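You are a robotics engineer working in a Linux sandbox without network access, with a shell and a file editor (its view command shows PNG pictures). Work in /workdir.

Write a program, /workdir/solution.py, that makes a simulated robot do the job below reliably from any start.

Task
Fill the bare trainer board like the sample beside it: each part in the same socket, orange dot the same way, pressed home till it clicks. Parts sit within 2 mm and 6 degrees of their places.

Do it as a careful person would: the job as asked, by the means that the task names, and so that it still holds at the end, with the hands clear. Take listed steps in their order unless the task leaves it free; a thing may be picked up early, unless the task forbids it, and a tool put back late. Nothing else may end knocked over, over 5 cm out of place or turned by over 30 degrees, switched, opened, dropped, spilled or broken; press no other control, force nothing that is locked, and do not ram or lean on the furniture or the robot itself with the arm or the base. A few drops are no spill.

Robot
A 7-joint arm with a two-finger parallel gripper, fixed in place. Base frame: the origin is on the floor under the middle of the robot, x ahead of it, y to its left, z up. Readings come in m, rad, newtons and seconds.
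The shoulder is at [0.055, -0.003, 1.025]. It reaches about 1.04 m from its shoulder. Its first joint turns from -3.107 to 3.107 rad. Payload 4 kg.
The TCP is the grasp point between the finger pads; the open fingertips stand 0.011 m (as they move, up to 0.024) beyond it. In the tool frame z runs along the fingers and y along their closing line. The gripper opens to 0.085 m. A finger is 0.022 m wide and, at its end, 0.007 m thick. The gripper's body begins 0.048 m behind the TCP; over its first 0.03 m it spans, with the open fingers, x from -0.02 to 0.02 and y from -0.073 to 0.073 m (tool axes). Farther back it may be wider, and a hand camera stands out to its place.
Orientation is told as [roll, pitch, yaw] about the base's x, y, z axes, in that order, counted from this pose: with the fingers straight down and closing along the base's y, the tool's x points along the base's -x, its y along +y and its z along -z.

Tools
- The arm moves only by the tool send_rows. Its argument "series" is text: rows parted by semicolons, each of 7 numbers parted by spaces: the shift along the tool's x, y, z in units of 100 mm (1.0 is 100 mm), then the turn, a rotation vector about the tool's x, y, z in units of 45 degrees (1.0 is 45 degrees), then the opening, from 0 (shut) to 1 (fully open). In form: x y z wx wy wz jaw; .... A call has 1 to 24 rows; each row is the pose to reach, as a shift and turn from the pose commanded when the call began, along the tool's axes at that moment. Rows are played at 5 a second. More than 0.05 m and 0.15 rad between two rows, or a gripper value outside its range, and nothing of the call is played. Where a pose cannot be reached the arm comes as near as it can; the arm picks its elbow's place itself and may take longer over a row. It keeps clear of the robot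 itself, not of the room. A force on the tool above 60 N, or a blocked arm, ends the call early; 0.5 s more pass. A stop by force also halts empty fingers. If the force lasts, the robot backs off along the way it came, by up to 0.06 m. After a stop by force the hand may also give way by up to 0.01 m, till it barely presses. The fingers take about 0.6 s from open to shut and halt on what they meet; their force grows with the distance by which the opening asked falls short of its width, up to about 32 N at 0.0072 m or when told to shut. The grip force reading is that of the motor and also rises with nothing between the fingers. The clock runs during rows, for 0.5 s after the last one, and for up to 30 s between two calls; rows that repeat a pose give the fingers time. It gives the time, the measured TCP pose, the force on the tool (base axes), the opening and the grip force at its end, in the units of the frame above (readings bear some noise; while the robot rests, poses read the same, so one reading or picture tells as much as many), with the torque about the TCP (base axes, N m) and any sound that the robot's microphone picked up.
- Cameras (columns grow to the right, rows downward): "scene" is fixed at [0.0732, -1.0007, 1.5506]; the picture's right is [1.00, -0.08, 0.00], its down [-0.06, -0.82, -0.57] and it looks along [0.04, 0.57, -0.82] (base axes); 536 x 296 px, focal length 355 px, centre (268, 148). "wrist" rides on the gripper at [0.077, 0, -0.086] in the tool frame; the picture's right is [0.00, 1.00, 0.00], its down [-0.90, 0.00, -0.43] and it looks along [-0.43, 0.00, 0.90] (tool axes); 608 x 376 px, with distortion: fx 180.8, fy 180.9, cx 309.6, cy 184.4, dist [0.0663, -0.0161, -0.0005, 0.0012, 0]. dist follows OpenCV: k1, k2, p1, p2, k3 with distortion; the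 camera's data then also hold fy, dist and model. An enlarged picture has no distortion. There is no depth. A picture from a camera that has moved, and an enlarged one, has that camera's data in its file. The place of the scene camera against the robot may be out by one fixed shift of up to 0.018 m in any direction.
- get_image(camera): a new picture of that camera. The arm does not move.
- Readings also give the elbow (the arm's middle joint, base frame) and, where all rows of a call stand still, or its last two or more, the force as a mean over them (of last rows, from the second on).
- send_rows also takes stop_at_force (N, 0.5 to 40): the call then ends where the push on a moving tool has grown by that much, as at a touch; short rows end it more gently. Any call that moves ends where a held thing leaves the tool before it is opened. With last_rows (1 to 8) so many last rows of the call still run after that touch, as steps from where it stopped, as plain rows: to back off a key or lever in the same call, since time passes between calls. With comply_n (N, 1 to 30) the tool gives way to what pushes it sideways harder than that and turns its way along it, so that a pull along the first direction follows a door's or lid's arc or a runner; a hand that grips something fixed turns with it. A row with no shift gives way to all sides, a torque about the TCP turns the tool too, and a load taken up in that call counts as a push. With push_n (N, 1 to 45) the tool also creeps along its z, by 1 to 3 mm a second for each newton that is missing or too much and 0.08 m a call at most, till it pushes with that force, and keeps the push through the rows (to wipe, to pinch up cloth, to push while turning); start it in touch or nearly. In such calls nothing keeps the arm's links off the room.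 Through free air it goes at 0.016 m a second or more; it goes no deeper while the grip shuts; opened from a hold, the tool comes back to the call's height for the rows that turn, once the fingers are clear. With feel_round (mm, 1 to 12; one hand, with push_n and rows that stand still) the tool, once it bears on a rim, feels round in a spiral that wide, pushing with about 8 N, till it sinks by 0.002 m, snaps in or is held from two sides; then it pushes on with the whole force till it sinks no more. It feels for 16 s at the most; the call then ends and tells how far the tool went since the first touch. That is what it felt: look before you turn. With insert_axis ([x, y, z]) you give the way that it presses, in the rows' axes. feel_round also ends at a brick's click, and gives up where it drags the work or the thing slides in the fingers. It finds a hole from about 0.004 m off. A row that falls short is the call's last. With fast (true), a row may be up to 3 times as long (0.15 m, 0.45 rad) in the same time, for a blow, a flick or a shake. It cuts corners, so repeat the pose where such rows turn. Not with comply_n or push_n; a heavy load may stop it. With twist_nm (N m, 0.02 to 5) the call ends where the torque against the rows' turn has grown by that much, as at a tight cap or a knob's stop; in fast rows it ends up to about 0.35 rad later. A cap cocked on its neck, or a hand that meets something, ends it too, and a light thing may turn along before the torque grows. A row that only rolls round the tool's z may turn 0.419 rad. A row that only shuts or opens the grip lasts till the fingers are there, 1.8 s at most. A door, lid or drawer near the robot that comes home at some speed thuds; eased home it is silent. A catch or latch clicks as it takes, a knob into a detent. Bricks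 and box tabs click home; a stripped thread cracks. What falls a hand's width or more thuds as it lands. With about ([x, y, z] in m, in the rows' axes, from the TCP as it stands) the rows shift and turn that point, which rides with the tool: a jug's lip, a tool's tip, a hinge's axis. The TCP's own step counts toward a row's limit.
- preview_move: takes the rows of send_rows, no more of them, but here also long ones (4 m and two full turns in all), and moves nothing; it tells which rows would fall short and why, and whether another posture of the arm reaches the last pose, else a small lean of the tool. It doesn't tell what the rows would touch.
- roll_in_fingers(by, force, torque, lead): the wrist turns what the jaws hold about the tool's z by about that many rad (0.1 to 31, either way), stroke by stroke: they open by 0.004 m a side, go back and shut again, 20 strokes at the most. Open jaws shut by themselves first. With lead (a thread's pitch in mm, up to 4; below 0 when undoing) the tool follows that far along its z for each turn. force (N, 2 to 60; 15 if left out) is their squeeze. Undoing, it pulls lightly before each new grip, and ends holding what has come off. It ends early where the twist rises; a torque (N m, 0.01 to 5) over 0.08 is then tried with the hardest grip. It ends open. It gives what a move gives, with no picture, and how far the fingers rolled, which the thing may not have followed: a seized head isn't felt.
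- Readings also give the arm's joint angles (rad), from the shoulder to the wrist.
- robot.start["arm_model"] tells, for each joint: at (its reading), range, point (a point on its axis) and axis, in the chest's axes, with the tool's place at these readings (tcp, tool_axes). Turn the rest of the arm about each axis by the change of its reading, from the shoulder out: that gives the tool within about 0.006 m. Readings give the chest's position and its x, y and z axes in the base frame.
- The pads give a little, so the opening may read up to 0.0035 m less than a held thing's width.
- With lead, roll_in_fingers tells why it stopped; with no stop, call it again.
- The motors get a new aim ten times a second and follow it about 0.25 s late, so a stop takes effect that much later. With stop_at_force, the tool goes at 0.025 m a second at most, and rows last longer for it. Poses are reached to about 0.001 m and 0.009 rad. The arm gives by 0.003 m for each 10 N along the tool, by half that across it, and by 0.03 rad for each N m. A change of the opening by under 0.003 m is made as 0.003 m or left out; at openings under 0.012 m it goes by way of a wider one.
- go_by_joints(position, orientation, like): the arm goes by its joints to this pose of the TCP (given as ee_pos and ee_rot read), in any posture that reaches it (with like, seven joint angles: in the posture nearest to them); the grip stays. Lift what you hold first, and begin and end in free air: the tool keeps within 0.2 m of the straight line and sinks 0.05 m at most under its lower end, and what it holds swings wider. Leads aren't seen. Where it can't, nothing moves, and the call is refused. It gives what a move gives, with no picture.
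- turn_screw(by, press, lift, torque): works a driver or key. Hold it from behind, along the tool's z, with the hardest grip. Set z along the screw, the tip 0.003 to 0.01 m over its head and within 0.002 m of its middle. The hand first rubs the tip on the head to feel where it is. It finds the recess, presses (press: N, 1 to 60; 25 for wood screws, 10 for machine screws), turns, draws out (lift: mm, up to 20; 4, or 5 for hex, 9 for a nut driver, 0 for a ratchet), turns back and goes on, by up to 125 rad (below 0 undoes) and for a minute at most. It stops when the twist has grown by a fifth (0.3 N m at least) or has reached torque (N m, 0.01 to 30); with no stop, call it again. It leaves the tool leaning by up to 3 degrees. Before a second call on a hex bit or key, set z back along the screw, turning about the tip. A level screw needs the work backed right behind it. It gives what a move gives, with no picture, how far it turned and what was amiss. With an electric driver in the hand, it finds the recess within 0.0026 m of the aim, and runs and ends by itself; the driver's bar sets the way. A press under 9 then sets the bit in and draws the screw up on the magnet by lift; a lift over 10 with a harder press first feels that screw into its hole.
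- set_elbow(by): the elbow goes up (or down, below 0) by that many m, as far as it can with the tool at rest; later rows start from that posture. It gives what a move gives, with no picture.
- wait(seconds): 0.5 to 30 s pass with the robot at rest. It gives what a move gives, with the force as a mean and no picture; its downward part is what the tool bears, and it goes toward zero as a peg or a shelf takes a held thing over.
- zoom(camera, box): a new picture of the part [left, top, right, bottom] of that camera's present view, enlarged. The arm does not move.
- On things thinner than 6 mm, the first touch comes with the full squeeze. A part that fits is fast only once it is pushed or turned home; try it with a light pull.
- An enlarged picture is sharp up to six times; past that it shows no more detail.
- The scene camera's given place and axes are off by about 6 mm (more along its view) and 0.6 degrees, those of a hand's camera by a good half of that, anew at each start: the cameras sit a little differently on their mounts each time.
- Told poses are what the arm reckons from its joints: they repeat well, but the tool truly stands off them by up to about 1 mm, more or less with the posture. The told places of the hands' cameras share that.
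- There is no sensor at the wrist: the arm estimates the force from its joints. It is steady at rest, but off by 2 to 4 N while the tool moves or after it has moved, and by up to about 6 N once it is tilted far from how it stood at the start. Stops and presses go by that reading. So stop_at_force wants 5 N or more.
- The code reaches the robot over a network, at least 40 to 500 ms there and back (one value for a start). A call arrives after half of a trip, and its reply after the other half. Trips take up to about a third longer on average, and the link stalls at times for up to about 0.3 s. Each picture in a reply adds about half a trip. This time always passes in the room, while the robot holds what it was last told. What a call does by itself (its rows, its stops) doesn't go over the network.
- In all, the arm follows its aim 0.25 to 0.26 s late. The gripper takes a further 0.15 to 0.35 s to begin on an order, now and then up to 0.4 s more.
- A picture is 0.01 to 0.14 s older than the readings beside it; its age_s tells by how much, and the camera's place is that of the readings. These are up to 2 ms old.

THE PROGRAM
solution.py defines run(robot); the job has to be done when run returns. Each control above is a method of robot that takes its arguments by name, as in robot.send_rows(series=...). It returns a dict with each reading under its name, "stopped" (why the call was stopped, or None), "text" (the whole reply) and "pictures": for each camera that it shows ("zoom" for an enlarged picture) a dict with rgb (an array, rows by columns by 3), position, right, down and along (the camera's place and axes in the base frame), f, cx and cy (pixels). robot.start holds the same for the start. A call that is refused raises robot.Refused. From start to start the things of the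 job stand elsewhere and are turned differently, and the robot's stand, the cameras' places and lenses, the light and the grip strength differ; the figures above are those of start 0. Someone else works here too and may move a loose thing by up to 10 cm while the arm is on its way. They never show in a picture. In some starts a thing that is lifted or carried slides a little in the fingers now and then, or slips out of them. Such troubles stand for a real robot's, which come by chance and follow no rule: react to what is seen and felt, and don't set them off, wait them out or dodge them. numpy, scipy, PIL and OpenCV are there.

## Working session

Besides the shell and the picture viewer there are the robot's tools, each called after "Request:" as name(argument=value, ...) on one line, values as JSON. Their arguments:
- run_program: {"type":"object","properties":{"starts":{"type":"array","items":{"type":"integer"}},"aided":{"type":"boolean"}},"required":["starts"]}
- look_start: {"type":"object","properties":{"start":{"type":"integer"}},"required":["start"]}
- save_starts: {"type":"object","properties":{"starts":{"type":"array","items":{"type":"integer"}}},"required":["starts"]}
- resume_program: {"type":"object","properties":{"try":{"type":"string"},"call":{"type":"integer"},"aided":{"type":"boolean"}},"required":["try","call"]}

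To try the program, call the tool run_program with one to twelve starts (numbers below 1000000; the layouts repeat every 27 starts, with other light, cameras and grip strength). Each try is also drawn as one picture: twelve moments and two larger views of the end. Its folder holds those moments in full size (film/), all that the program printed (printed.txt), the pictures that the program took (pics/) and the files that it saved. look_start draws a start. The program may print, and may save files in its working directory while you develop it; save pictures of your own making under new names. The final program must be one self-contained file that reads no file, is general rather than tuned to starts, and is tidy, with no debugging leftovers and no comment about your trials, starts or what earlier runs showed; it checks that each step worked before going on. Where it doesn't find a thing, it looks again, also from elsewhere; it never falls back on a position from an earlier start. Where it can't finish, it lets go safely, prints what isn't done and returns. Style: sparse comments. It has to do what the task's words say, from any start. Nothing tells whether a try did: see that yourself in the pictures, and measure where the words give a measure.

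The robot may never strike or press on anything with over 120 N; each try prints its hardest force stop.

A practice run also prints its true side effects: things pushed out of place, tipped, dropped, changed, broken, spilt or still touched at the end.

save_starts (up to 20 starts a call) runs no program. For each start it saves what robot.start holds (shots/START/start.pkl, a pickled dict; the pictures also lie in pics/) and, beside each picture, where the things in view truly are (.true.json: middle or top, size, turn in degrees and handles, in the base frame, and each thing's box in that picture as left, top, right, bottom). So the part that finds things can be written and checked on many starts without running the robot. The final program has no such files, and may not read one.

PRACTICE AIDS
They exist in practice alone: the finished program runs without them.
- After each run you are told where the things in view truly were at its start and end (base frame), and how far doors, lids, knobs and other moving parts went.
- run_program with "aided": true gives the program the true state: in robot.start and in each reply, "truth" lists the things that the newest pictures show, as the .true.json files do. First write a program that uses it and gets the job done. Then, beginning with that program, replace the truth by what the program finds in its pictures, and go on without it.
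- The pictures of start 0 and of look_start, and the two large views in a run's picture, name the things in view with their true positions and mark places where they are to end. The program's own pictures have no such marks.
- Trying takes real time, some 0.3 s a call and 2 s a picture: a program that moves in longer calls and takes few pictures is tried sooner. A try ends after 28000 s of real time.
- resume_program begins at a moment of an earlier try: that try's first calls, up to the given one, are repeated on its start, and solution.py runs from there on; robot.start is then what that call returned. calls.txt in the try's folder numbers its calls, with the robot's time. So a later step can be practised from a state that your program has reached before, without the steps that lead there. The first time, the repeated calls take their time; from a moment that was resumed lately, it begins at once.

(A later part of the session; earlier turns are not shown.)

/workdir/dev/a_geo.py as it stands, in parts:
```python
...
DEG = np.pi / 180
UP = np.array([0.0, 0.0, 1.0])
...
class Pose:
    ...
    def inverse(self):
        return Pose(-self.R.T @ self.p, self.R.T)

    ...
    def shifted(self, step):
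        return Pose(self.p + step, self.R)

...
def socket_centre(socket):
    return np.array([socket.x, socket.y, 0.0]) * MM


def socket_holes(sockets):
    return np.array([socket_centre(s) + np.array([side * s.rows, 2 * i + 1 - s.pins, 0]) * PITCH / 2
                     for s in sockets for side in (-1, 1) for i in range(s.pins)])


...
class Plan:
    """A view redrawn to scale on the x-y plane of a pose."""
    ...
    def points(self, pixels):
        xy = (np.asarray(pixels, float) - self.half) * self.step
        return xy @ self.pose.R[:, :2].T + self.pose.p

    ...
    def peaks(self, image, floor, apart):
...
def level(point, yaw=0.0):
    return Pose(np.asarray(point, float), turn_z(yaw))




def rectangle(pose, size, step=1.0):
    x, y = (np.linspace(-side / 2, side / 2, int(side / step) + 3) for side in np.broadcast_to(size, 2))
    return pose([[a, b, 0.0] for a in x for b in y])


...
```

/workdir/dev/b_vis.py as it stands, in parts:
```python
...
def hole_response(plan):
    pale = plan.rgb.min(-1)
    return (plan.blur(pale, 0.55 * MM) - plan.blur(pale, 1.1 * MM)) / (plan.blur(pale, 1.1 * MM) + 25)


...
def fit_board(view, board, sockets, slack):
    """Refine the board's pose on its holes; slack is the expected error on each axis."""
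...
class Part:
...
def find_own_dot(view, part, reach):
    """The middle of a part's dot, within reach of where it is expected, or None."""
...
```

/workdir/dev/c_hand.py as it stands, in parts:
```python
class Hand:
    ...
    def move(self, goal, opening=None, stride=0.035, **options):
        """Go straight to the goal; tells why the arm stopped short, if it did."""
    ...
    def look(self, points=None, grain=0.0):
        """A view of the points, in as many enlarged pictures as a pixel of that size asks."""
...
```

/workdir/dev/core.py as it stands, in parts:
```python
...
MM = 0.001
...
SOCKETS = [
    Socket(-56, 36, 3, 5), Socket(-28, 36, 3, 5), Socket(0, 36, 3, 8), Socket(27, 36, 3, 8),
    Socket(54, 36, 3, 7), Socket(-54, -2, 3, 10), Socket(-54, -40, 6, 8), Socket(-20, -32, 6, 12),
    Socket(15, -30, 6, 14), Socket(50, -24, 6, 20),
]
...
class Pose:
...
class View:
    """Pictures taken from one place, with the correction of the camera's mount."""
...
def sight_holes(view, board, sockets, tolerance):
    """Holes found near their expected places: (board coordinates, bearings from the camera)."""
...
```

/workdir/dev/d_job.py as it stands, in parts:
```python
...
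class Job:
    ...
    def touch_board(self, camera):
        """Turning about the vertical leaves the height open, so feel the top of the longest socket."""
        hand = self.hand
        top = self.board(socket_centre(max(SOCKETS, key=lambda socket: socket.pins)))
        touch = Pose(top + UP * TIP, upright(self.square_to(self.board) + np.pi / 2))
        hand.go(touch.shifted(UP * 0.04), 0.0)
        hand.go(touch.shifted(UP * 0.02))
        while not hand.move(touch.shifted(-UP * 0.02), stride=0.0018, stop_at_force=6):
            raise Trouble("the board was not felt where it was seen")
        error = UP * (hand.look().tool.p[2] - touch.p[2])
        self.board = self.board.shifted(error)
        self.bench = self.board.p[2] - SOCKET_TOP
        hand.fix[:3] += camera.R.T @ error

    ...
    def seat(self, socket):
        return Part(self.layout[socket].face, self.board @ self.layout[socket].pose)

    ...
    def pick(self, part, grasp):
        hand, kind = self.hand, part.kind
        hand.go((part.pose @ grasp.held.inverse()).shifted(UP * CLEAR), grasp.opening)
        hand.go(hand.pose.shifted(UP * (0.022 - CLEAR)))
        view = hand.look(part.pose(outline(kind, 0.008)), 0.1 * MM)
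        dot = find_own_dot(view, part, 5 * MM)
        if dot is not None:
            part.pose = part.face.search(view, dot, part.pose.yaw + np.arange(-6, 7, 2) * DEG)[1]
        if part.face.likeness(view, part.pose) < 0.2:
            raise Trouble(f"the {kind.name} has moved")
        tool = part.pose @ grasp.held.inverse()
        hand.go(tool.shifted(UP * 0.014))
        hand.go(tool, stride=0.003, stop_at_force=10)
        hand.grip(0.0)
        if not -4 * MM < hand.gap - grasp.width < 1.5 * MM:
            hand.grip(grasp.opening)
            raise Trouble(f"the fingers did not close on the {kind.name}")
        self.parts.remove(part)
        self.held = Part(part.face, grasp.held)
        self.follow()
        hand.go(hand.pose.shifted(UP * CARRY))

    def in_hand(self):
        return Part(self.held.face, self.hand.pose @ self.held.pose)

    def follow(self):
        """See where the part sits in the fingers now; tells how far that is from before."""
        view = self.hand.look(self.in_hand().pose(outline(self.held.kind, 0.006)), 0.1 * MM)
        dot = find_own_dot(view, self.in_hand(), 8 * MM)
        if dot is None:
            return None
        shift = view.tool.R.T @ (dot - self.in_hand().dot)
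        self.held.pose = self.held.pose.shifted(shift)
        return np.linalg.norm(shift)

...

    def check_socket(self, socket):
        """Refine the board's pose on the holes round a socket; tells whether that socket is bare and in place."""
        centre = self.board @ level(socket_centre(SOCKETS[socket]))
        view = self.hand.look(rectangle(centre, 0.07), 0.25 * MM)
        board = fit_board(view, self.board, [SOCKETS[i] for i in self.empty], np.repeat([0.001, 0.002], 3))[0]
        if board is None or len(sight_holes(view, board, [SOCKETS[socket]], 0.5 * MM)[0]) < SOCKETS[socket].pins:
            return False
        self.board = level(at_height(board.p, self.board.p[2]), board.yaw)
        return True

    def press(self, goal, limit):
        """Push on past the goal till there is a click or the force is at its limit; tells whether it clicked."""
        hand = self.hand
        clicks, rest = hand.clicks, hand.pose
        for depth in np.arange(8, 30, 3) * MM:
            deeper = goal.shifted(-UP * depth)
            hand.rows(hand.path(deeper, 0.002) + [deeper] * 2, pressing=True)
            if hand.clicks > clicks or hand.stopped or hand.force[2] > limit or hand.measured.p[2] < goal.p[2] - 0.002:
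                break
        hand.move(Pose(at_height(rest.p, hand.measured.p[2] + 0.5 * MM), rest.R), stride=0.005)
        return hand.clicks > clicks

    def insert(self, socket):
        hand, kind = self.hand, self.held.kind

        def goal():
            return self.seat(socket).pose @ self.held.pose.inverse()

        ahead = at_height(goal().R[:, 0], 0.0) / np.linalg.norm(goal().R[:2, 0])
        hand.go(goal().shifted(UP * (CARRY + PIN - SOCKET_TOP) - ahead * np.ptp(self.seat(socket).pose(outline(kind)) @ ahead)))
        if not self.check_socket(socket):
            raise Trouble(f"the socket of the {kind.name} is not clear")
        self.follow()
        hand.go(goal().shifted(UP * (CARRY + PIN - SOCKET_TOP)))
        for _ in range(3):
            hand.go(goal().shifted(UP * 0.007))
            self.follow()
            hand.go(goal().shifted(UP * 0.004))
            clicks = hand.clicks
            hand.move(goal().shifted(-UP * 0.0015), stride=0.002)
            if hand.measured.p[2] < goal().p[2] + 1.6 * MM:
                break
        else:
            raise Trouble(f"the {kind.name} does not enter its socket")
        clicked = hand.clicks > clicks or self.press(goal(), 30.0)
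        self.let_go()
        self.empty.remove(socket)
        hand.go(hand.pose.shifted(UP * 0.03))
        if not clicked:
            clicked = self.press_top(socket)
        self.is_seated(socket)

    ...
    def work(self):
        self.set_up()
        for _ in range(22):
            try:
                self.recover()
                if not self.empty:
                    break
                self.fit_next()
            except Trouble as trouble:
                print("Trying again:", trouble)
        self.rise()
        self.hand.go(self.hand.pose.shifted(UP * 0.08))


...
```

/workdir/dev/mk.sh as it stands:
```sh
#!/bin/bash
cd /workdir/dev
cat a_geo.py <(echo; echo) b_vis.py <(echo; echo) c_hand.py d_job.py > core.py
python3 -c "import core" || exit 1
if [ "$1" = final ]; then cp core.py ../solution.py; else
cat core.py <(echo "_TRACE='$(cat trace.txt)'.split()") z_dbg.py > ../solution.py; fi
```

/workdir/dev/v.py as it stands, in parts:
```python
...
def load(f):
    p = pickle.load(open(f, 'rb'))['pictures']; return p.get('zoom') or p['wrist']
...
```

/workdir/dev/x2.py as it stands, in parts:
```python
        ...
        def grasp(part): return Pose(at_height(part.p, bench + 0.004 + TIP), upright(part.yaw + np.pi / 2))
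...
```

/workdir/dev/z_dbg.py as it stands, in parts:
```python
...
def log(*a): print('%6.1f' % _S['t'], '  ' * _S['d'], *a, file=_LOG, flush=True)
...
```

Request:
run_program(starts=[0,5], aided=true)

```text
start 0: the program ran to its end; ended at 443 s after 343 calls; force stops 0; side effects: none; picture: runs/011_start0/film.png
truly, at the start (base frame, m): white ceramic chip middle [0.313, -0.502, 0.766], turned 159.0 degrees; purple boot chip middle [0.198, -0.569, 0.766], turned -69.0 degrees; black carrier chip middle [0.335, -0.651, 0.766], turned 54.0 degrees; battery module middle [0.259, -0.514, 0.767], turned 153.0 degrees; lamp bar middle [0.083, -0.764, 0.767], turned 175.0 degrees; clock oscillator middle [0.236, -0.697, 0.767], turned 64.0 degrees; switch block middle [0.31, -0.562, 0.767], turned 84.0 degrees; tape relay middle [0.245, -0.613, 0.767], turned -79.0 degrees; digit display middle [0.286, -0.644, 0.767], turned -7.0 degrees; digit display middle [0.214, -0.747, 0.767], turned 47.0 degrees; bare trainer board middle [0.04, -0.585, 0.771], turned 180.0 degrees; debug probe middle [0.346, -0.728, 0.764], turned 180.0 degrees
truly, at the end (base frame, m): white ceramic chip middle [0.092, -0.609, 0.784], turned -179.0 degrees; purple boot chip middle [0.057, -0.615, 0.784], turned 180.0 degrees; black carrier chip middle [0.022, -0.617, 0.784], turned -180.0 degrees; battery module middle [-0.012, -0.625, 0.785], turned -180.0 degrees; lamp bar middle [-0.012, -0.587, 0.785], turned -179.0 degrees; clock oscillator middle [0.096, -0.549, 0.785], turned -180.0 degrees; switch block middle [0.069, -0.549, 0.785], turned -180.0 degrees; tape relay middle [0.042, -0.549, 0.785], turned -180.0 degrees; digit display middle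 [-0.014, -0.549, 0.785], turned -180.0 degrees; digit display middle [0.014, -0.549, 0.785], turned -180.0 degrees; bare trainer board middle [0.04, -0.585, 0.771], turned -180.0 degrees; finished sample board middle [-0.153, -0.566, 0.776], turned 175.0 degrees; flux brush middle [0.04, -0.719, 0.766], turned 180.0 degrees; dead logic chip middle [-0.07, -0.745, 0.768], turned 175.0 degrees; dead logic chip middle [-0.09, -0.747, 0.768], turned -179.0 degrees; scrap tray middle [-0.09, -0.745, 0.77], turned 180.0 degrees
Trying again: the digit display does not enter its socket
left []

start 5: the program ran to its end; ended at 975 s after 531 calls; force stops 0; side effects: trainer relay is still touched; picture: runs/011_start5/film.png
truly, at the start (base frame, m): white ceramic chip middle [0.309, -0.671, 0.766], turned 4.0 degrees; purple boot chip middle [0.146, -0.491, 0.766], turned -99.0 degrees; black carrier chip middle [0.296, -0.573, 0.766], turned 84.0 degrees; battery module middle [0.268, -0.527, 0.767], turned -106.0 degrees; lamp bar middle [0.35, -0.626, 0.767], turned 123.0 degrees; clock oscillator middle [0.394, -0.481, 0.767], turned 119.0 degrees; switch block middle [0.48, -0.562, 0.767], turned -122.0 degrees; tape relay middle [0.289, -0.776, 0.767], turned 3.0 degrees; digit display middle [0.412, -0.527, 0.767], turned 77.0 degrees; digit display middle [0.456, -0.511, 0.767], turned 117.0 degrees; finished sample board middle [-0.051, -0.6, 0.776], turned 175.0 degrees; bare trainer board middle [0.14, -0.585, 0.771], turned 180.0 degrees; dead logic chip middle [-0.01, -0.749, 0.768], turned -173.0 degrees; dead logic chip middle [0.01, -0.747, 0.768], turned -179.0 degrees; scrap tray middle [0.01, -0.745, 0.77], turned 180.0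 degrees; dead logic chip middle [0.03, -0.745, 0.768], turned 175.0 degrees
truly, at the end (base frame, m): white ceramic chip middle [0.192, -0.609, 0.784], turned -180.0 degrees; purple boot chip middle [0.157, -0.615, 0.784], turned -180.0 degrees; black carrier chip middle [0.122, -0.617, 0.784], turned -180.0 degrees; battery module middle [0.088, -0.625, 0.785], turned 180.0 degrees; lamp bar middle [0.088, -0.587, 0.785], turned -180.0 degrees; clock oscillator middle [0.196, -0.549, 0.785], turned -180.0 degrees; switch block middle [0.169, -0.549, 0.785], turned 180.0 degrees; tape relay middle [0.14, -0.528, 0.887], turned 180.0 degrees; digit display middle [0.086, -0.549, 0.785], turned 180.0 degrees; digit display middle [0.114, -0.549, 0.785], turned -179.0 degrees; bare trainer board middle [0.14, -0.585, 0.771], turned -180.0 degrees; flux brush middle [0.14, -0.719, 0.766], turned 180.0 degrees; finished sample board middle [-0.051, -0.6, 0.776], turned 175.0 degrees; scrap tray middle [0.01, -0.745, 0.77], turned 180.0 degrees; glass dish middle [-0.09, -0.76, 0.772], turned 180.0 degrees; adapter board middle [-0.03, -0.83, 0.765], turned -172.0 degrees
Trying again: the socket of the relay is not clear
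Trying again: the socket of the relay is not clear
Trying again: the socket of the relay is not clear
Trying again: the socket of the relay is not clear
Trying again: the socket of the relay is not clear
Trying again: the socket of the relay is not clear
Trying again: the socket of the relay is not clear
Trying again: the socket of the relay is not clear
Trying again: the socket of the relay is not clear
Trying again: the socket of the relay is not clear
Trying again: the socket of the relay is not clear
Trying again: the socket of the relay is not clear
Trying again: the socket of the relay is not clear
left [2]
```

```bash
cd /workdir; cut -c1-190 runs/011_start0/log.txt | head -120; tail -1 runs/011_start0/log.txt;  tail -1 runs/011_start5/log.txt
```

```text
   4.2  V1 1 tool P([  32.9 -560.2 1020.6] y87.2 t0.4) 
   4.2  > calibrate P([  44.1 -588.6  781.7] y-180.0 t0.0) call 2
   8.0    V2 4 tool P([  90.  -589.1  865.4] y0.1 t0.1) 
  14.9    V3 4 tool P([  38.2 -543.6  870.2] y90.0 t0.2) 
  20.9    V4 4 tool P([  -7.7 -588.9  869.4] y-179.8 t0.1) 
  20.9    > touch_board P([  13.2 -589.   951.4] y-89.9 t25.5) call 17
  30.2      ** send_rows 20 None stopped in row 19: the force on the tool changed by as much as was asked; the commanded pose now lies on the row's line, as far along as the tool got [-1.0, 
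  30.2      V5 1 tool P([  90.9 -609.1  804.9] y180.0 t0.4) 
  30.2  < calibrate True
  30.2  > study_sample call 21
  35.6    V6 1 tool P([  41.5 -566.4 1019.5] y88.3 t0.4) 
  38.2    V7 6 tool P([-149.4 -539.2  879.9] y85.7 t0.3) 
  38.2  > survey call 31
  42.4    V8 4 tool P([  61.2 -451.7  952.4] y89.6 t0.4) 
  42.4    > scan V8 [  60.8 -478.4  769.2] 0.42 call 36
  42.4    < scan [purpl@P([ 198.  -568.7  770.7] y111.2 t0.0)]
  49.5    V9 4 tool P([  62.  -670.9  952.7] y90.7 t0.1) 
  49.5    > scan V9 [  61.5 -698.4  769.2] 0.42 call 41
  49.5    < scan [lamp @P([  82.7 -763.8  772.2] y-4.3 t0.0), digit@P([ 213.5 -746.   772.2] y-132.5 t0.0), oscil@P([ 235.2 -696.8  772.2] y-115.5 t0.0), relay@P([ 243.8 -612.3  772.2] y101.
  58.8    V10 4 tool P([ 342.  -669.8  953.7] y90.4 t8.1) 
  58.8    > scan V10 [ 341.5 -697.5  769.2] 0.42 call 46
  58.8    < scan [digit@P([ 213.8 -747.2  772.2] y-131.7 t0.0), oscil@P([ 235.5 -697.9  772.2] y-115.5 t0.0), black@P([ 334.1 -650.6  770.7] y-126.0 t0.0), digit@P([ 285.  -643.9  772.2] y17
  69.1    V11 4 tool P([ 341.  -449.8  953.6] y89.9 t0.3) 
  69.1    > scan V11 [ 340.8 -477.5  769.2] 0.42 call 51
  69.1    < scan [purpl@P([ 198.2 -570.1  770.7] y111.5 t0.0), switc@P([ 310.2 -562.2  772.2] y-95.2 t0.0), white@P([ 312.7 -502.8  770.7] y-21.2 t0.0), batte@P([ 258.6 -515.1  772.2] y-26.2
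  69.1  > locate black@P([ 334.1 -650.6  770.7] y-126.0 t0.0) call 51
  77.6    V12 1 tool P([ 315.3 -606.7  844.1] y113.0 t0.5) 
  77.6    > scan V12 [ 334.1 -650.6  770.7] 0.135 call 53
  77.6    < scan [black@P([ 334.5 -650.8  770.7] y-125.8 t0.0), digit@P([ 285.4 -644.2  772.2] y174.2 t0.0)]
  77.6  < locate [black@P([ 334.5 -650.8  770.7] y-125.8 t0.0), arr(1346, 3)]
  77.6  > pick black@P([ 334.5 -650.8  770.7] y-125.8 t0.0) G(c0.0 q1 open28.0 s7 heldP([ 0.   0.  16.3] y90.0 t0.0)) call 53
  85.3    V13 1 tool P([ 334.2 -650.9  809.2] y-35.7 t0.1) 
  90.2    > follow call 59
  90.2      V14 2 tool P([ 334.9 -650.8  787.3] y-35.6 t0.1) black carr in tool [ 0.4  0.7 21.3] yaw -89 tilt 0
  90.2    < follow 0.0009412
  91.7  > insert 7 call 62
  96.3    > check_socket 7 call 63
  96.3      V15 1 tool P([  21.9 -584.   826.8] y90.0 t0.2) black carr in tool [ 0.9 -0.1 21.8] yaw -90 tilt 0
  96.3    < check_socket True
  96.3    > follow call 64
  96.3      V16 2 tool P([  22.1 -584.   826.5] y90.0 t0.2) black carr in tool [ 0.9 -0.9 21.5] yaw -90 tilt 0
  96.3    < follow 6.945e-05
  99.8    > follow call 68
  99.8      V17 2 tool P([  20.7 -615.4  812.7] y90.0 t0.2) black carr in tool [ 0.5 -0.4 21.7] yaw -90 tilt 0
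  99.8    < follow 2.998e-06
 102.6    F [0.3, 2.2, 5.3] [  20.9 -617.   806.7] 0.0176 31.8
 102.6    > press P([  21.1 -616.2  805.7] y90.1 t0.0) 30 call 72
 104.4      F [0.3, 5.8, 14.2] [  21.  -617.   806.5] 0.0176 32.0
 105.8      ** send_rows 74 snap None [1.6, 7.6, 17.9] 0.0176
 105.8      F [1.6, 7.6, 17.9] [  20.8 -616.4  805.8] 0.0176 31.9
 107.2    < press True
 110.1    > is_seated 7 call 77
 110.1      V18 1 tool P([  20.7 -616.7  836.7] y90.0 t0.2) 
 110.1    < is_seated True
 110.1  > locate relay@P([ 244.1 -613.2  772.2] y101.2 t0.0) call 78
 112.5    V19 1 tool P([ 230.7 -567.1  845.8] y106.9 t0.3) 
 112.5    > scan V19 [ 244.1 -613.2  772.2] 0.135 call 80
 112.5    < scan [relay@P([ 244.4 -613.2  772.2] y101.2 t0.0), switc@P([ 309.2 -561.6  772.2] y-94.7 t0.0)]
 112.5  < locate [relay@P([ 244.4 -613.2  772.2] y101.2 t0.0), arr(2913, 3)]
 112.5  > pick relay@P([ 244.4 -613.2  772.2] y101.2 t0.0) G(c0.0 q1 open22.0 s2 heldP([ 0.  0. 15.] y90.0 t0.0)) call 80
 119.5    V20 1 tool P([ 244.1 -613.2  809.6] y-168.9 t0.2) 
 124.3    > follow call 86
 124.3      V21 1 tool P([ 244.6 -612.7  786.5] y-168.9 t0.2) tape relay in tool [ 0.3  0.4 19.4] yaw -90 tilt 0
 124.3    < follow 0.0005129
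 125.7  > insert 2 call 88
 129.8    > check_socket 2 call 89
 129.8      V22 1 tool P([  40.3 -529.2  826.7] y89.9 t0.2) tape relay in tool [-0.3 -0.7 20.7] yaw -90 tilt 0
 129.8    < check_socket True
 129.8    > follow call 90
 129.8      V23 1 tool P([  40.4 -529.2  827.1] y89.9 t0.2) tape relay in tool [-0.3 -0.5 20.1] yaw -90 tilt 0
 129.8    < follow 2.322e-05
 133.1    > follow call 93
 133.1      V24 1 tool P([  41.9 -549.   812.4] y90.4 t0.1) tape relay in tool [-0.  -0.1 20.4] yaw -89 tilt 0
 133.1    < follow 9.301e-06
 135.8    F [0.9, 3.7, 4.9] [  40.4 -549.6  806.3] 0.0121 31.9
 135.8    > press P([  40.9 -549.8  805.9] y90.1 t0.0) 30 call 96
 137.6      F [0.8, 7.3, 15.1] [  40.4 -549.6  806.1] 0.0121 31.8
 139.0      F [0.7, 9.2, 20.2] [  40.4 -549.6  806. ] 0.0121 32.1
 140.4      ** send_rows 99 snap None [-0.1, 10.3, 24.4] 0.0121
 140.4      F [-0.1, 10.3, 24.4] [  40.8 -549.1  805.1] 0.0121 31.5
 141.8    < press True
 144.7    > is_seated 2 call 102
 144.7      V25 1 tool P([  40.6 -550.   836.3] y89.9 t0.1) 
 144.7    < is_seated True
 144.7  > locate purpl@P([ 198.2 -570.1  770.7] y111.5 t0.0) call 103
 146.7    V26 1 tool P([ 186.7 -523.6  844.2] y103.4 t0.2) 
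 146.7    > scan V26 [ 198.2 -570.1  770.7] 0.135 call 105
 146.7    < scan [purpl@P([ 197.3 -569.4  770.7] y111.5 t0.0), batte@P([ 257.9 -514.3  772.2] y-26.5 t0.0)]
 146.7  < locate [purpl@P([ 197.3 -569.4  770.7] y111.5 t0.0), arr(564, 3)]
 146.7  > pick purpl@P([ 197.3 -569.4  770.7] y111.5 t0.0) G(c0.0 q1 open28.0 s8 heldP([ 0.   0.  16.3] y90.0 t0.0)) call 105
 152.9    V27 2 tool P([ 198.1 -569.8  808.6] y-158.3 t0.4) 
 158.1    > follow call 112
 158.1      V28 2 tool P([ 197.8 -568.9  787.3] y-158.3 t0.2) purple boo in tool [ 0.2  0.2 21.3] yaw -91 tilt 0
 158.1    < follow 0.0004517
 159.7  > insert 8 call 115
 163.9    > check_socket 8 call 116
 163.9      V29 1 tool P([  55.8 -579.8  826.8] y90.1 t0.1) purple boo in tool [ 0.2 -0.2 21.8] yaw -90 tilt 0
 163.9    < check_socket True
 163.9    > follow call 117
 163.9      V30 2 tool P([  55.9 -579.8  826.8] y90.2 t0.1) purple boo in tool [ 0.2 -1.  21.8] yaw -90 tilt 0
 163.9    < follow 4.598e-05
 167.6    > follow call 121
 167.6      V31 2 tool P([  56.4 -614.6  813.2] y90.2 t0.1) purple boo in tool [ 0.4 -0.6 22.2] yaw -90 tilt 0
 167.6    < follow 1.19e-05
 170.4    F [-0.3, 1.0, 4.5] [  55.6 -615.4  806.8] 0.018 31.7
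 170.4    > press P([  56.1 -615.   805.7] y90.1 t0.0) 30 call 125
 172.2      F [-0.1, 5.6, 13.8] [  55.6 -615.4  806.6] 0.018 31.3
 173.6      ** send_rows 127 snap None [0.2, 6.7, 16.7] 0.0176
 173.6      F [0.2, 6.7, 16.7] [  55.8 -615.4  805.9] 0.0176 31.6
 175.0    < press True
 177.8    > is_seated 8 call 130
 177.8      V32 1 tool P([  55.8 -615.3  835.9] y89.7 t0.1) 
 177.8    < is_seated True
 177.8  > locate white@P([ 312.7 -502.8  770.7] y-21.2 t0.0) call 131
 180.8    V33 1 tool P([ 290.8 -459.4  844. ] y116.6 t0.3) 
 180.8    > scan V33 [ 312.7 -502.8  770.7] 0.135 call 133
 180.8    < scan [white@P([ 312.5 -502.8  770.7] y-21.2 t0.0), batte@P([ 258.3 -515.   772.2] y-26.2 t0.0)]
 180.8  < locate [white@P([ 312.5 -502.8  770.7] y-21.2 t0.0), arr(2123, 3)]
 180.8  > pick white@P([ 312.5 -502.8  770.7] y-21.2 t0.0) G(c0.0 q1 open28.0 s9 heldP([ 0.   0.  16.3] y90.0 t0.0)) call 133
 185.4    V34 2 tool P([ 312.9 -502.8  808.9] y69.0 t0.3) 
 443.2  END real 667 s, cpu 58, calls 343 clicks 10
 974.4  END real 1395 s, cpu 56, calls 531 clicks 9
```

```bash
cd /workdir; grep -n -B34 -A3 "! insert" runs/011_start0/log.txt | grep -v "> follow" | cut -c1-170; echo; grep -E "snap|> insert|> pick|press_top" runs/011_start0/log.txt runs/011_start5/log.txt -h | cut -c1-130 | head -64; grep -m1 -B4 "check_socket False" runs/011_start5/log.txt | cut -c1-170
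```

```text
283- 362.0      F [-0.8, 6.6, 20.3] [  95.  -549.4  805.7] 0.0203 31.8
284- 363.4    < press True
285- 366.4    > is_seated 4 call 283
286- 366.4      V74 1 tool P([  95.1 -550.   836.6] y-179.7 t2.2) 
287- 366.4    < is_seated True
288- 366.4  > locate digit@P([ 213.8 -747.2  772.2] y-131.7 t0.0) call 284
289- 369.8    V75 1 tool P([ 204.1 -700.1  845.8] y101.4 t0.9) 
290- 369.8    > scan V75 [ 213.8 -747.2  772.2] 0.135 call 286
291- 369.8    < scan [digit@P([ 213.9 -746.7  772.2] y-132.3 t0.0)]
292- 369.8  < locate [digit@P([ 213.9 -746.7  772.2] y-132.3 t0.0), []]
293- 369.8  > pick digit@P([ 213.9 -746.7  772.2] y-132.3 t0.0) G(c3.0 q2 open29.0 s1 heldP([-1.3  0.  17.2] y180.0 t16.0)) call 286
294- 374.0    V76 1 tool P([ 216.  -744.3  810.5] y47.9 t15.9) 
296- 378.9      V77 1 tool P([ 215.3 -744.1  790. ] y47.4 t16.2) digit disp in tool [-4.2 -0.4 22.7] yaw 180 tilt 0
297- 378.9    < follow 0.0001481
298- 380.4  > insert 1 call 294
299- 385.2    > check_socket 1 call 295
300- 385.2      V78 1 tool P([  -2.6 -549.1  827.7] y-179.9 t16.3) digit disp in tool [-3.2  0.8 23.8] yaw 180 tilt 0
301- 385.2    < check_socket True
303- 385.2      V79 1 tool P([  -2.6 -549.2  827.8] y-179.9 t16.3) digit disp in tool [-3.2  0.7 23.9] yaw 180 tilt 0
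304- 385.2    < follow 2.43e-05
306- 387.6      V80 1 tool P([  11.5 -548.8  814.8] y-179.6 t15.7) digit disp in tool [-2.8  0.4 22.9] yaw -179 tilt 1
307- 387.6    < follow 7.848e-06
308- 390.4    F [2.0, 3.4, 6.4] [   9.8 -549.6  809.4] 0.0187 32.1
310- 391.5      V81 1 tool P([  10.  -549.6  815.1] y180.0 t16.2) digit disp in tool [-3.5  0.4 23. ] yaw -180 tilt 0
311- 391.5    < follow 6.796e-06
312- 394.0    F [-0.7, 1.9, 5.6] [   9.9 -549.2  809.5] 0.0187 31.6
314- 395.1      V82 1 tool P([  10.2 -548.9  814.8] y-179.6 t16.1) digit disp in tool [-2.6 -0.  23. ] yaw -179 tilt 1
315- 395.1    < follow 2.212e-06
316- 397.7    F [0.2, 2.6, 6.9] [   9.9 -549.6  809.4] 0.0187 31.9
317: 397.7  ! insert Trouble('the digit display does not enter its socket')
318- 397.7  > set_down call 310
319- 397.7    > free_spot call 310
320- 402.3      V83 1 tool P([ 240.1 -597.6  941.4] y106.9 t0.4) digit disp in tool [-3.8 -0.1 23.4] yaw -180 tilt 16

  77.6  > pick black@P([ 334.5 -650.8  770.7] y-125.8 t0.0) G(c0.0 q1 open28.0 s7 heldP([ 0.   0.  16.3] y90.0 t0.0)) call 53
  91.7  > insert 7 call 62
 105.8      ** send_rows 74 snap None [1.6, 7.6, 17.9] 0.0176
 112.5  > pick relay@P([ 244.4 -613.2  772.2] y101.2 t0.0) G(c0.0 q1 open22.0 s2 heldP([ 0.  0. 15.] y90.0 t0.0)) call 80
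 125.7  > insert 2 call 88
 140.4      ** send_rows 99 snap None [-0.1, 10.3, 24.4] 0.0121
 146.7  > pick purpl@P([ 197.3 -569.4  770.7] y111.5 t0.0) G(c0.0 q1 open28.0 s8 heldP([ 0.   0.  16.3] y90.0 t0.0)) call 105
 159.7  > insert 8 call 115
 173.6      ** send_rows 127 snap None [0.2, 6.7, 16.7] 0.0176
 180.8  > pick white@P([ 312.5 -502.8  770.7] y-21.2 t0.0) G(c0.0 q1 open28.0 s9 heldP([ 0.   0.  16.3] y90.0 t0.0)) call 133
 192.0  > insert 9 call 143
 205.5      ** send_rows 156 snap None [-0.3, 9.1, 20.4] 0.0176
 212.4  > pick digit@P([ 285.3 -644.   772.2] y173.7 t0.0) G(c0.0 q1 open22.7 s0 heldP([ 0.  0. 15.] y90.0 t0.0)) call 163
 225.9  > insert 0 call 171
 241.8      ** send_rows 182 snap None [1.1, 7.3, 21.1] 0.0128
 249.1  > pick switc@P([ 309.5 -562.2  772.2] y-95.2 t0.0) G(c0.0 q1 open22.0 s3 heldP([ 0.  0. 15.] y90.0 t0.0)) call 188
 261.4  > insert 3 call 196
 274.2      ** send_rows 206 snap None [-0.3, 7.7, 19.0] 0.0121
 280.5  > pick batte@P([ 258.3 -514.7  772.2] y-26.2 t0.0) G(c0.0 q1 open28.0 s6 heldP([ 0.   0.  14.8] y90.0 t0.0)) call 212
 290.6  > insert 6 call 220
 304.1      ** send_rows 231 snap None [0.3, 8.2, 20.3] 0.018
 310.2  > pick lamp @P([  82.7 -763.9  772.2] y-4.3 t0.0) G(c1.2 q1 open22.0 s5 heldP([-0.6  0.  16.7] y90.0 t10.0)) call 237
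 319.4  > insert 5 call 245
 332.1      ** send_rows 256 snap None [3.1, 9.6, 20.4] 0.0121
 339.1  > pick oscil@P([ 235.9 -697.7  772.2] y-115.7 t0.0) G(c1.2 q2 open30.6 s4 heldP([-0.1  0.  15.1] y-180.0 t2.0)) call 262
 349.3  > insert 4 call 270
 362.0      ** send_rows 280 snap None [-0.8, 6.6, 20.3] 0.0203
 369.8  > pick digit@P([ 213.9 -746.7  772.2] y-132.3 t0.0) G(c3.0 q2 open29.0 s1 heldP([-1.3  0.  17.2] y180.0 t16.0)) call 286
 380.4  > insert 1 call 294
 414.0  > pick digit@P([ 243.8 -571.3  772.2] y-30.2 t0.0) G(c1.0 q0 open29.0 s1 heldP([ 0.   0.  14.8] y0.0 t0.0)) call 320
 426.8  > insert 1 call 328
 437.2      ** send_rows 338 snap None [2.2, 8.2, 20.6] 0.0187
  92.6  > pick lamp @P([ 349.8 -627.   772.6] y-56.8 t0.0) G(c0.0 q1 open22.0 s5 heldP([ 0.  0. 15.] y90.0 t0.0)) call 48
 108.4  > insert 5 call 56
 126.0      ** send_rows 67 snap None [0.1, 7.8, 23.1] 0.0119
 134.2  > pick black@P([ 295.7 -573.4  771.1] y-96.2 t0.0) G(c0.0 q1 open28.0 s7 heldP([ 0.   0.  16.3] y90.0 t0.0)) call 73
 152.0  > insert 7 call 82
 172.2      ** send_rows 95 snap None [0.2, 8.2, 20.5] 0.0175
 180.7  > pick purpl@P([ 146.7 -491.7  771.1] y80.8 t0.0) G(c0.0 q1 open28.0 s8 heldP([ 0.   0.  16.3] y90.0 t0.0)) call 101
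 197.5  > insert 8 call 111
 217.3      ** send_rows 124 snap None [1.5, 6.4, 19.4] 0.0175
 226.4  > pick switc@P([ 480.3 -561.6  772.6] y58.0 t0.0) G(c0.0 q1 open22.0 s3 heldP([ 0.  0. 15.] y90.0 t0.0)) call 130
 239.8  > insert 3 call 138
 255.9      ** send_rows 148 snap None [2.0, 4.7, 16.4] 0.0119
 264.0  > pick batte@P([ 268.2 -527.5  772.6] y73.2 t0.0) G(c0.0 q1 open28.0 s6 heldP([ 0.   0.  14.8] y90.0 t0.0)) call 154
 278.2  > insert 6 call 162
 296.4      ** send_rows 173 snap None [2.6, 8.8, 21.0] 0.0175
 305.5  > pick digit@P([ 412.3 -527.6  772.6] y-102.8 t0.0) G(c0.0 q1 open22.7 s0 heldP([ 0.  0. 15.] y90.0 t0.0)) call 179
 322.6  > insert 0 call 187
 340.1      ** send_rows 197 snap None [0.6, 7.0, 17.4] 0.0129
 349.3  > pick oscil@P([ 393.8 -481.7  772.6] y-61.3 t0.0) G(c0.0 q1 open23.0 s4 heldP([ 0.  0. 15.] y90.0 t0.0)) call 203
 364.4  > insert 4 call 211
 380.2      ** send_rows 221 snap None [1.8, 5.7, 19.9] 0.0129
 388.1  > pick white@P([ 309.1 -671.   771.1] y-175.8 t0.0) G(c0.2 q3 open28.0 s9 heldP([-0.1  0.  16.7] y-90.0 t2.0)) call 227
 402.7  > insert 9 call 237
 424.4      ** send_rows 250 snap None [0.4, 2.9, 14.2] 0.0175
 437.0  > pick digit@P([ 455.7 -511.3  772.6] y-63.0 t0.0) G(c1.0 q0 open29.0 s1 heldP([ 0.   0.  14.8] y0.0 t0.0)) call 257
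 455.3  > insert 1 call 266
 478.2      ** send_rows 277 snap None [2.2, 7.1, 17.5] 0.0191
 488.9  > pick relay@P([ 289.  -776.7  772.6] y-177.0 t0.0) G(c2.2 q3 open22.0 s2 heldP([-1.5  0.  17.6] y-90.0 t18.0)) call 283
 501.9  > insert 2 call 291
 534.5  > pick relay@P([ 323.1 -536.6  772.6] y120.0 t0.0) G(c0.0 q1 open22.0 s2 heldP([ 0.  0. 15.] y90.0 t0.0)) call 304
 549.8  > insert 2 call 312
 570.1  > pick relay@P([ 326.5 -536.4  772.6] y30.0 t0.0) G(c1.0 q0 open30.8 s2 heldP([ 0.   0.  14.7] y0.0 t0.0)) call 323
 499.6    < follow 0.0006028
 501.9  > insert 2 call 291
 509.3    > check_socket 2 call 293
 509.3      V77 1 tool P([ 140.7 -572.9  830.2] y-89.9 t18.0) tape relay in tool [-3.5 -0.7 23.3] yaw 90 tilt 0
 509.3    < check_socket False
```

```bash
cd /workdir/dev; cat > L.py <<'E'
from core import *
import pickle
np.set_printoptions(precision=2,suppress=True,linewidth=170)
def V(run,n):
    p,fix,truth=pickle.load(open(f'/workdir/runs/{run}/v{n:03d}.pkl','rb')); v=View(p,fix); v.truth=truth; return v
def J(run):
    d=pickle.load(open(f'/workdir/runs/{run}/job.pkl','rb'))
    for k in ('board','sample'): d[k]=d[k] and Pose(*d[k])
    return d
def sheet(ims,cols,out='/tmp/m.png',scale=1):
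    h=max(i.shape[0] for i in ims); w=max(i.shape[1] for i in ims); rows=-(-len(ims)//cols)
    S=np.zeros((rows*h,cols*w,3),np.uint8)
    for k,i in enumerate(ims): S[k//cols*h:k//cols*h+i.shape[0],k%cols*w:k%cols*w+i.shape[1]]=np.clip(i,0,255)
    cv2.imwrite(out,cv2.resize(S[...,::-1],None,fx=scale,fy=scale,interpolation=cv2.INTER_AREA))
E
grep -B1 "check_socket False" ../runs/011_start5/log.txt | grep V | cut -c1-80 | head -4; python3 - <<'E'
from L import *
import re
r='011_start5'; j=J(r)
ns=[int(m) for m in re.findall(r'V(\d+) .*\n.*check_socket False',open(f'../runs/{r}/log.txt').read())][:4]
ims=[]
for n in ns:
    v=V(r,n); ims.append(v.pictures[0]['rgb'])
    print(n,[len(sight_holes(v,j['board'],[SOCKETS[2]],t*MM)[0]) for t in (1.1,.5)])
sheet(ims,2)
E
```

```text
 509.3      V77 1 tool P([ 140.7 -572.9  830.2] y-89.9 t18.0) tape relay in tool
 554.5      V82 1 tool P([ 139.9 -528.1  828. ] y90.2 t0.3) tape relay in tool [
 587.2      V87 1 tool P([ 152.7 -549.3  827.4] y0.2 t0.1) tape relay in tool [ 
 627.2      V92 1 tool P([ 127.7 -548.1  827.4] y179.9 t0.2) tape relay in tool 
77 [0, 0]
82 [0, 0]
87 [0, 0]
92 [0, 0]
```

View /tmp/m.png

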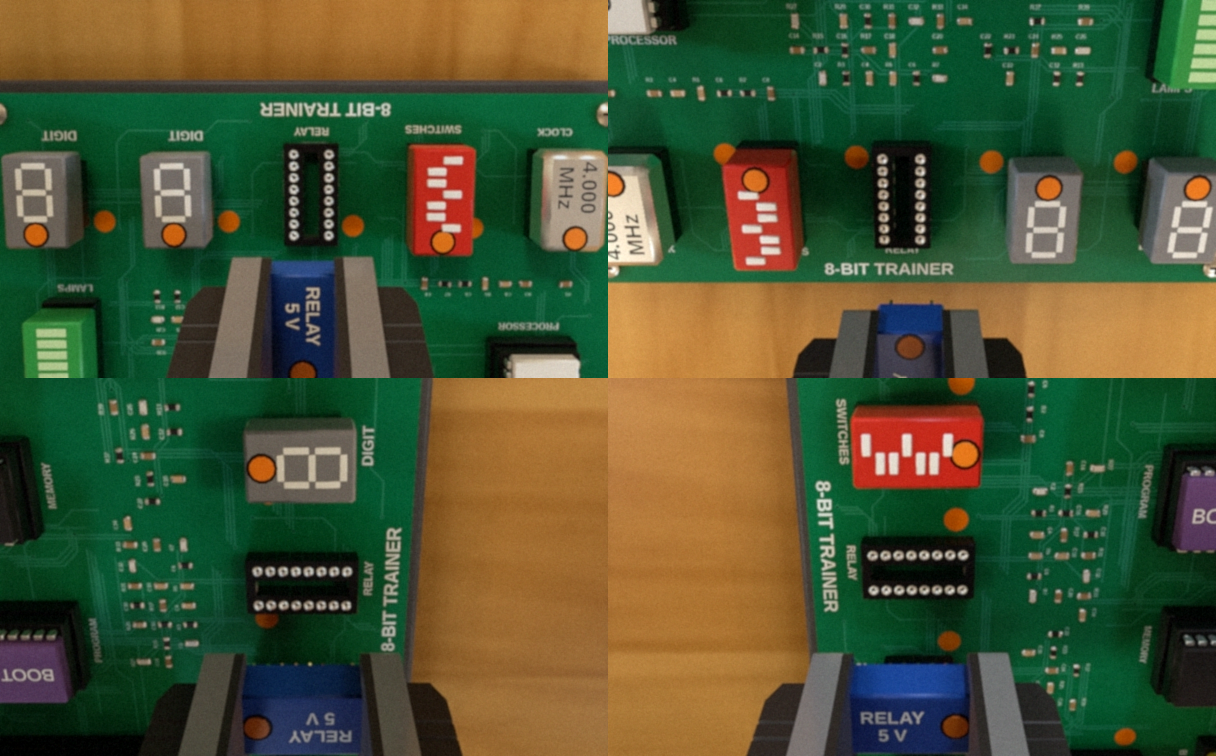

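```bash
cd /workdir/dev; grep -E "touch_board|V5 |calibrate" ../runs/011_start5/log.txt | cut -c1-120; python3 - <<'E'
from L import *
import re
for r in ['011_start0','011_start5']:
  j=J(r); b=j['board']; print(b.p*1e3,b.yaw/DEG,j['fix']*1e3,j['bench'])
  ns=[int(m) for m in re.findall(r'check_socket \d.*\n.*V(\d+)',open(f'../runs/{r}/log.txt').read())][:13]
  ks=[int(m) for m in re.findall(r'check_socket (\d)',open(f'../runs/{r}/log.txt').read())][:13]
  for n,k in zip(ns,ks):
    v=V(r,n); b0=level([b.p[0]//0.01*0.01+0.002,-0.585,b.p[2]])
    holes=socket_holes([SOCKETS[k]]); plan=Plan(v,b0@level(socket_centre(SOCKETS[k])),(0.03,0.06),0.125*MM)
    spots=plan.points(plan.peaks(hole_response(plan),0.06,0.8*MM)); d,i=cKDTree(spots).query(b0(holes))
    print(n,k,round(v.tool.yaw/DEG),np.median(spots[i]-b0(holes),axis=0)*1e3)
E
```

```text
   4.8  > calibrate P([ 144.6 -589.   781.7] y-180.0 t0.0) call 2
  27.6    > touch_board P([ 114.5 -589.1  952.2] y-89.8 t25.4) call 17
  40.2      V5 1 tool P([ 191.7 -609.5  805.3] y179.9 t0.2) 
  40.2  < calibrate True
[  40.28 -584.89  780.89] 0.13429261864698502 [ 3.67  0.05  5.46 -2.77  1.98  0.91] 0.7591889588294142
15 7 -270 [-1.13 -0.06  0.  ]
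22 2 90 [-1.35 -0.17  0.  ]
29 8 -270 [-1.18 -0.31  0.  ]
36 9 -270 [-0.9  -0.33  0.  ]
43 0 -269 [-1.12 -0.11  0.  ]
50 3 -270 [-1.1  -0.08  0.  ]
57 6 90 [-1.35 -0.16  0.  ]
64 5 90 [-1.34 -0.2   0.  ]
71 4 -180 [-0.54 -0.27  0.  ]
78 1 -180 [-0.48 -0.18  0.  ]
87 1 0 [-1.1   0.03  0.  ]
[ 140.37 -585.26  781.32] 0.11069474037934227 [ 2.    0.39  4.18 -2.66  4.14  1.81] 0.7596206440285999
14 5 90 [-0.3 -0.4  0. ]
21 7 90 [-0.22 -0.49  0.  ]
28 8 -270 [-0.13 -0.64  0.  ]
35 3 90 [-0.49 -0.38  0.  ]
42 6 -270 [-0.24 -0.59  0.  ]
49 0 90 [-0.27 -0.65  0.  ]
56 4 90 [-0.53 -0.53  0.  ]
63 9 -90 [ 0.07 -0.27  0.  ]
70 1 0 [-0.07 -0.36  0.  ]
77 2 -90 [ 0.21 -0.63  0.  ]
82 2 -270 [-0.34 -0.75  0.  ]
87 2 0 [-0.14 -0.79  0.  ]
92 2 -180 [ 0.01 -0.64  0.  ]
```

```bash
cd /workdir/dev; python3 - <<'E'
d=open('d_job.py').read()
d=d.replace("        while not hand.move(touch","        if not hand.move(touch")
d=d.replace('''        self.held = Part(part.face, grasp.held)
        self.follow()
''','''        self.held = Part(part.face, grasp.held)
        self.follow(part.pose.p[2])
''')
d=d.replace('''    def follow(self):''','''    def follow(self, top=None):''')
d=d.replace('''        dot = find_own_dot(view, self.in_hand(), 8 * MM)
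''','''        if top is not None:
            self.held.pose = self.held.pose.shifted(view.tool.R.T @ UP * (top - self.in_hand().pose.p[2]))
        dot = find_own_dot(view, self.in_hand(), 8 * MM)
''')
a=d.index("    def check_socket"); b=d.index("    def press(")
d=d[:a]+'''    def check_socket(self, socket):
        """The board's pose as the holes round a socket show it, or None if that socket is not seen bare."""
        view = self.hand.look(rectangle(self.board @ level(socket_centre(SOCKETS[socket])), 0.07), 0.25 * MM)
        slack = np.array([2e-3, 2e-3, 1e-6, 1e-6, 1e-6, 1e-3])
        board = fit_board(view, self.board, [SOCKETS[i] for i in self.empty], slack)[0]
        if board is None or len(sight_holes(view, board, [SOCKETS[socket]], 0.5 * MM)[0]) < SOCKETS[socket].pins:
            return None
        return board

'''+d[b:]
d=d.replace('''        hand, kind = self.hand, self.held.kind

        def goal():
            return self.seat(socket).pose @ self.held.pose.inverse()
''','''        hand, kind, board = self.hand, self.held.kind, self.board

        def goal():
            return board @ self.layout[socket].pose @ self.held.pose.inverse()
''')
d=d.replace('''        if not self.check_socket(socket):
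''','''        board = self.check_socket(socket)
        if board is None:
''')
d=d.replace("for _ in range(22):","for _ in range(16):")
open('d_job.py','w').write(d)
E
./mk.sh
```

```text
(no output)
```

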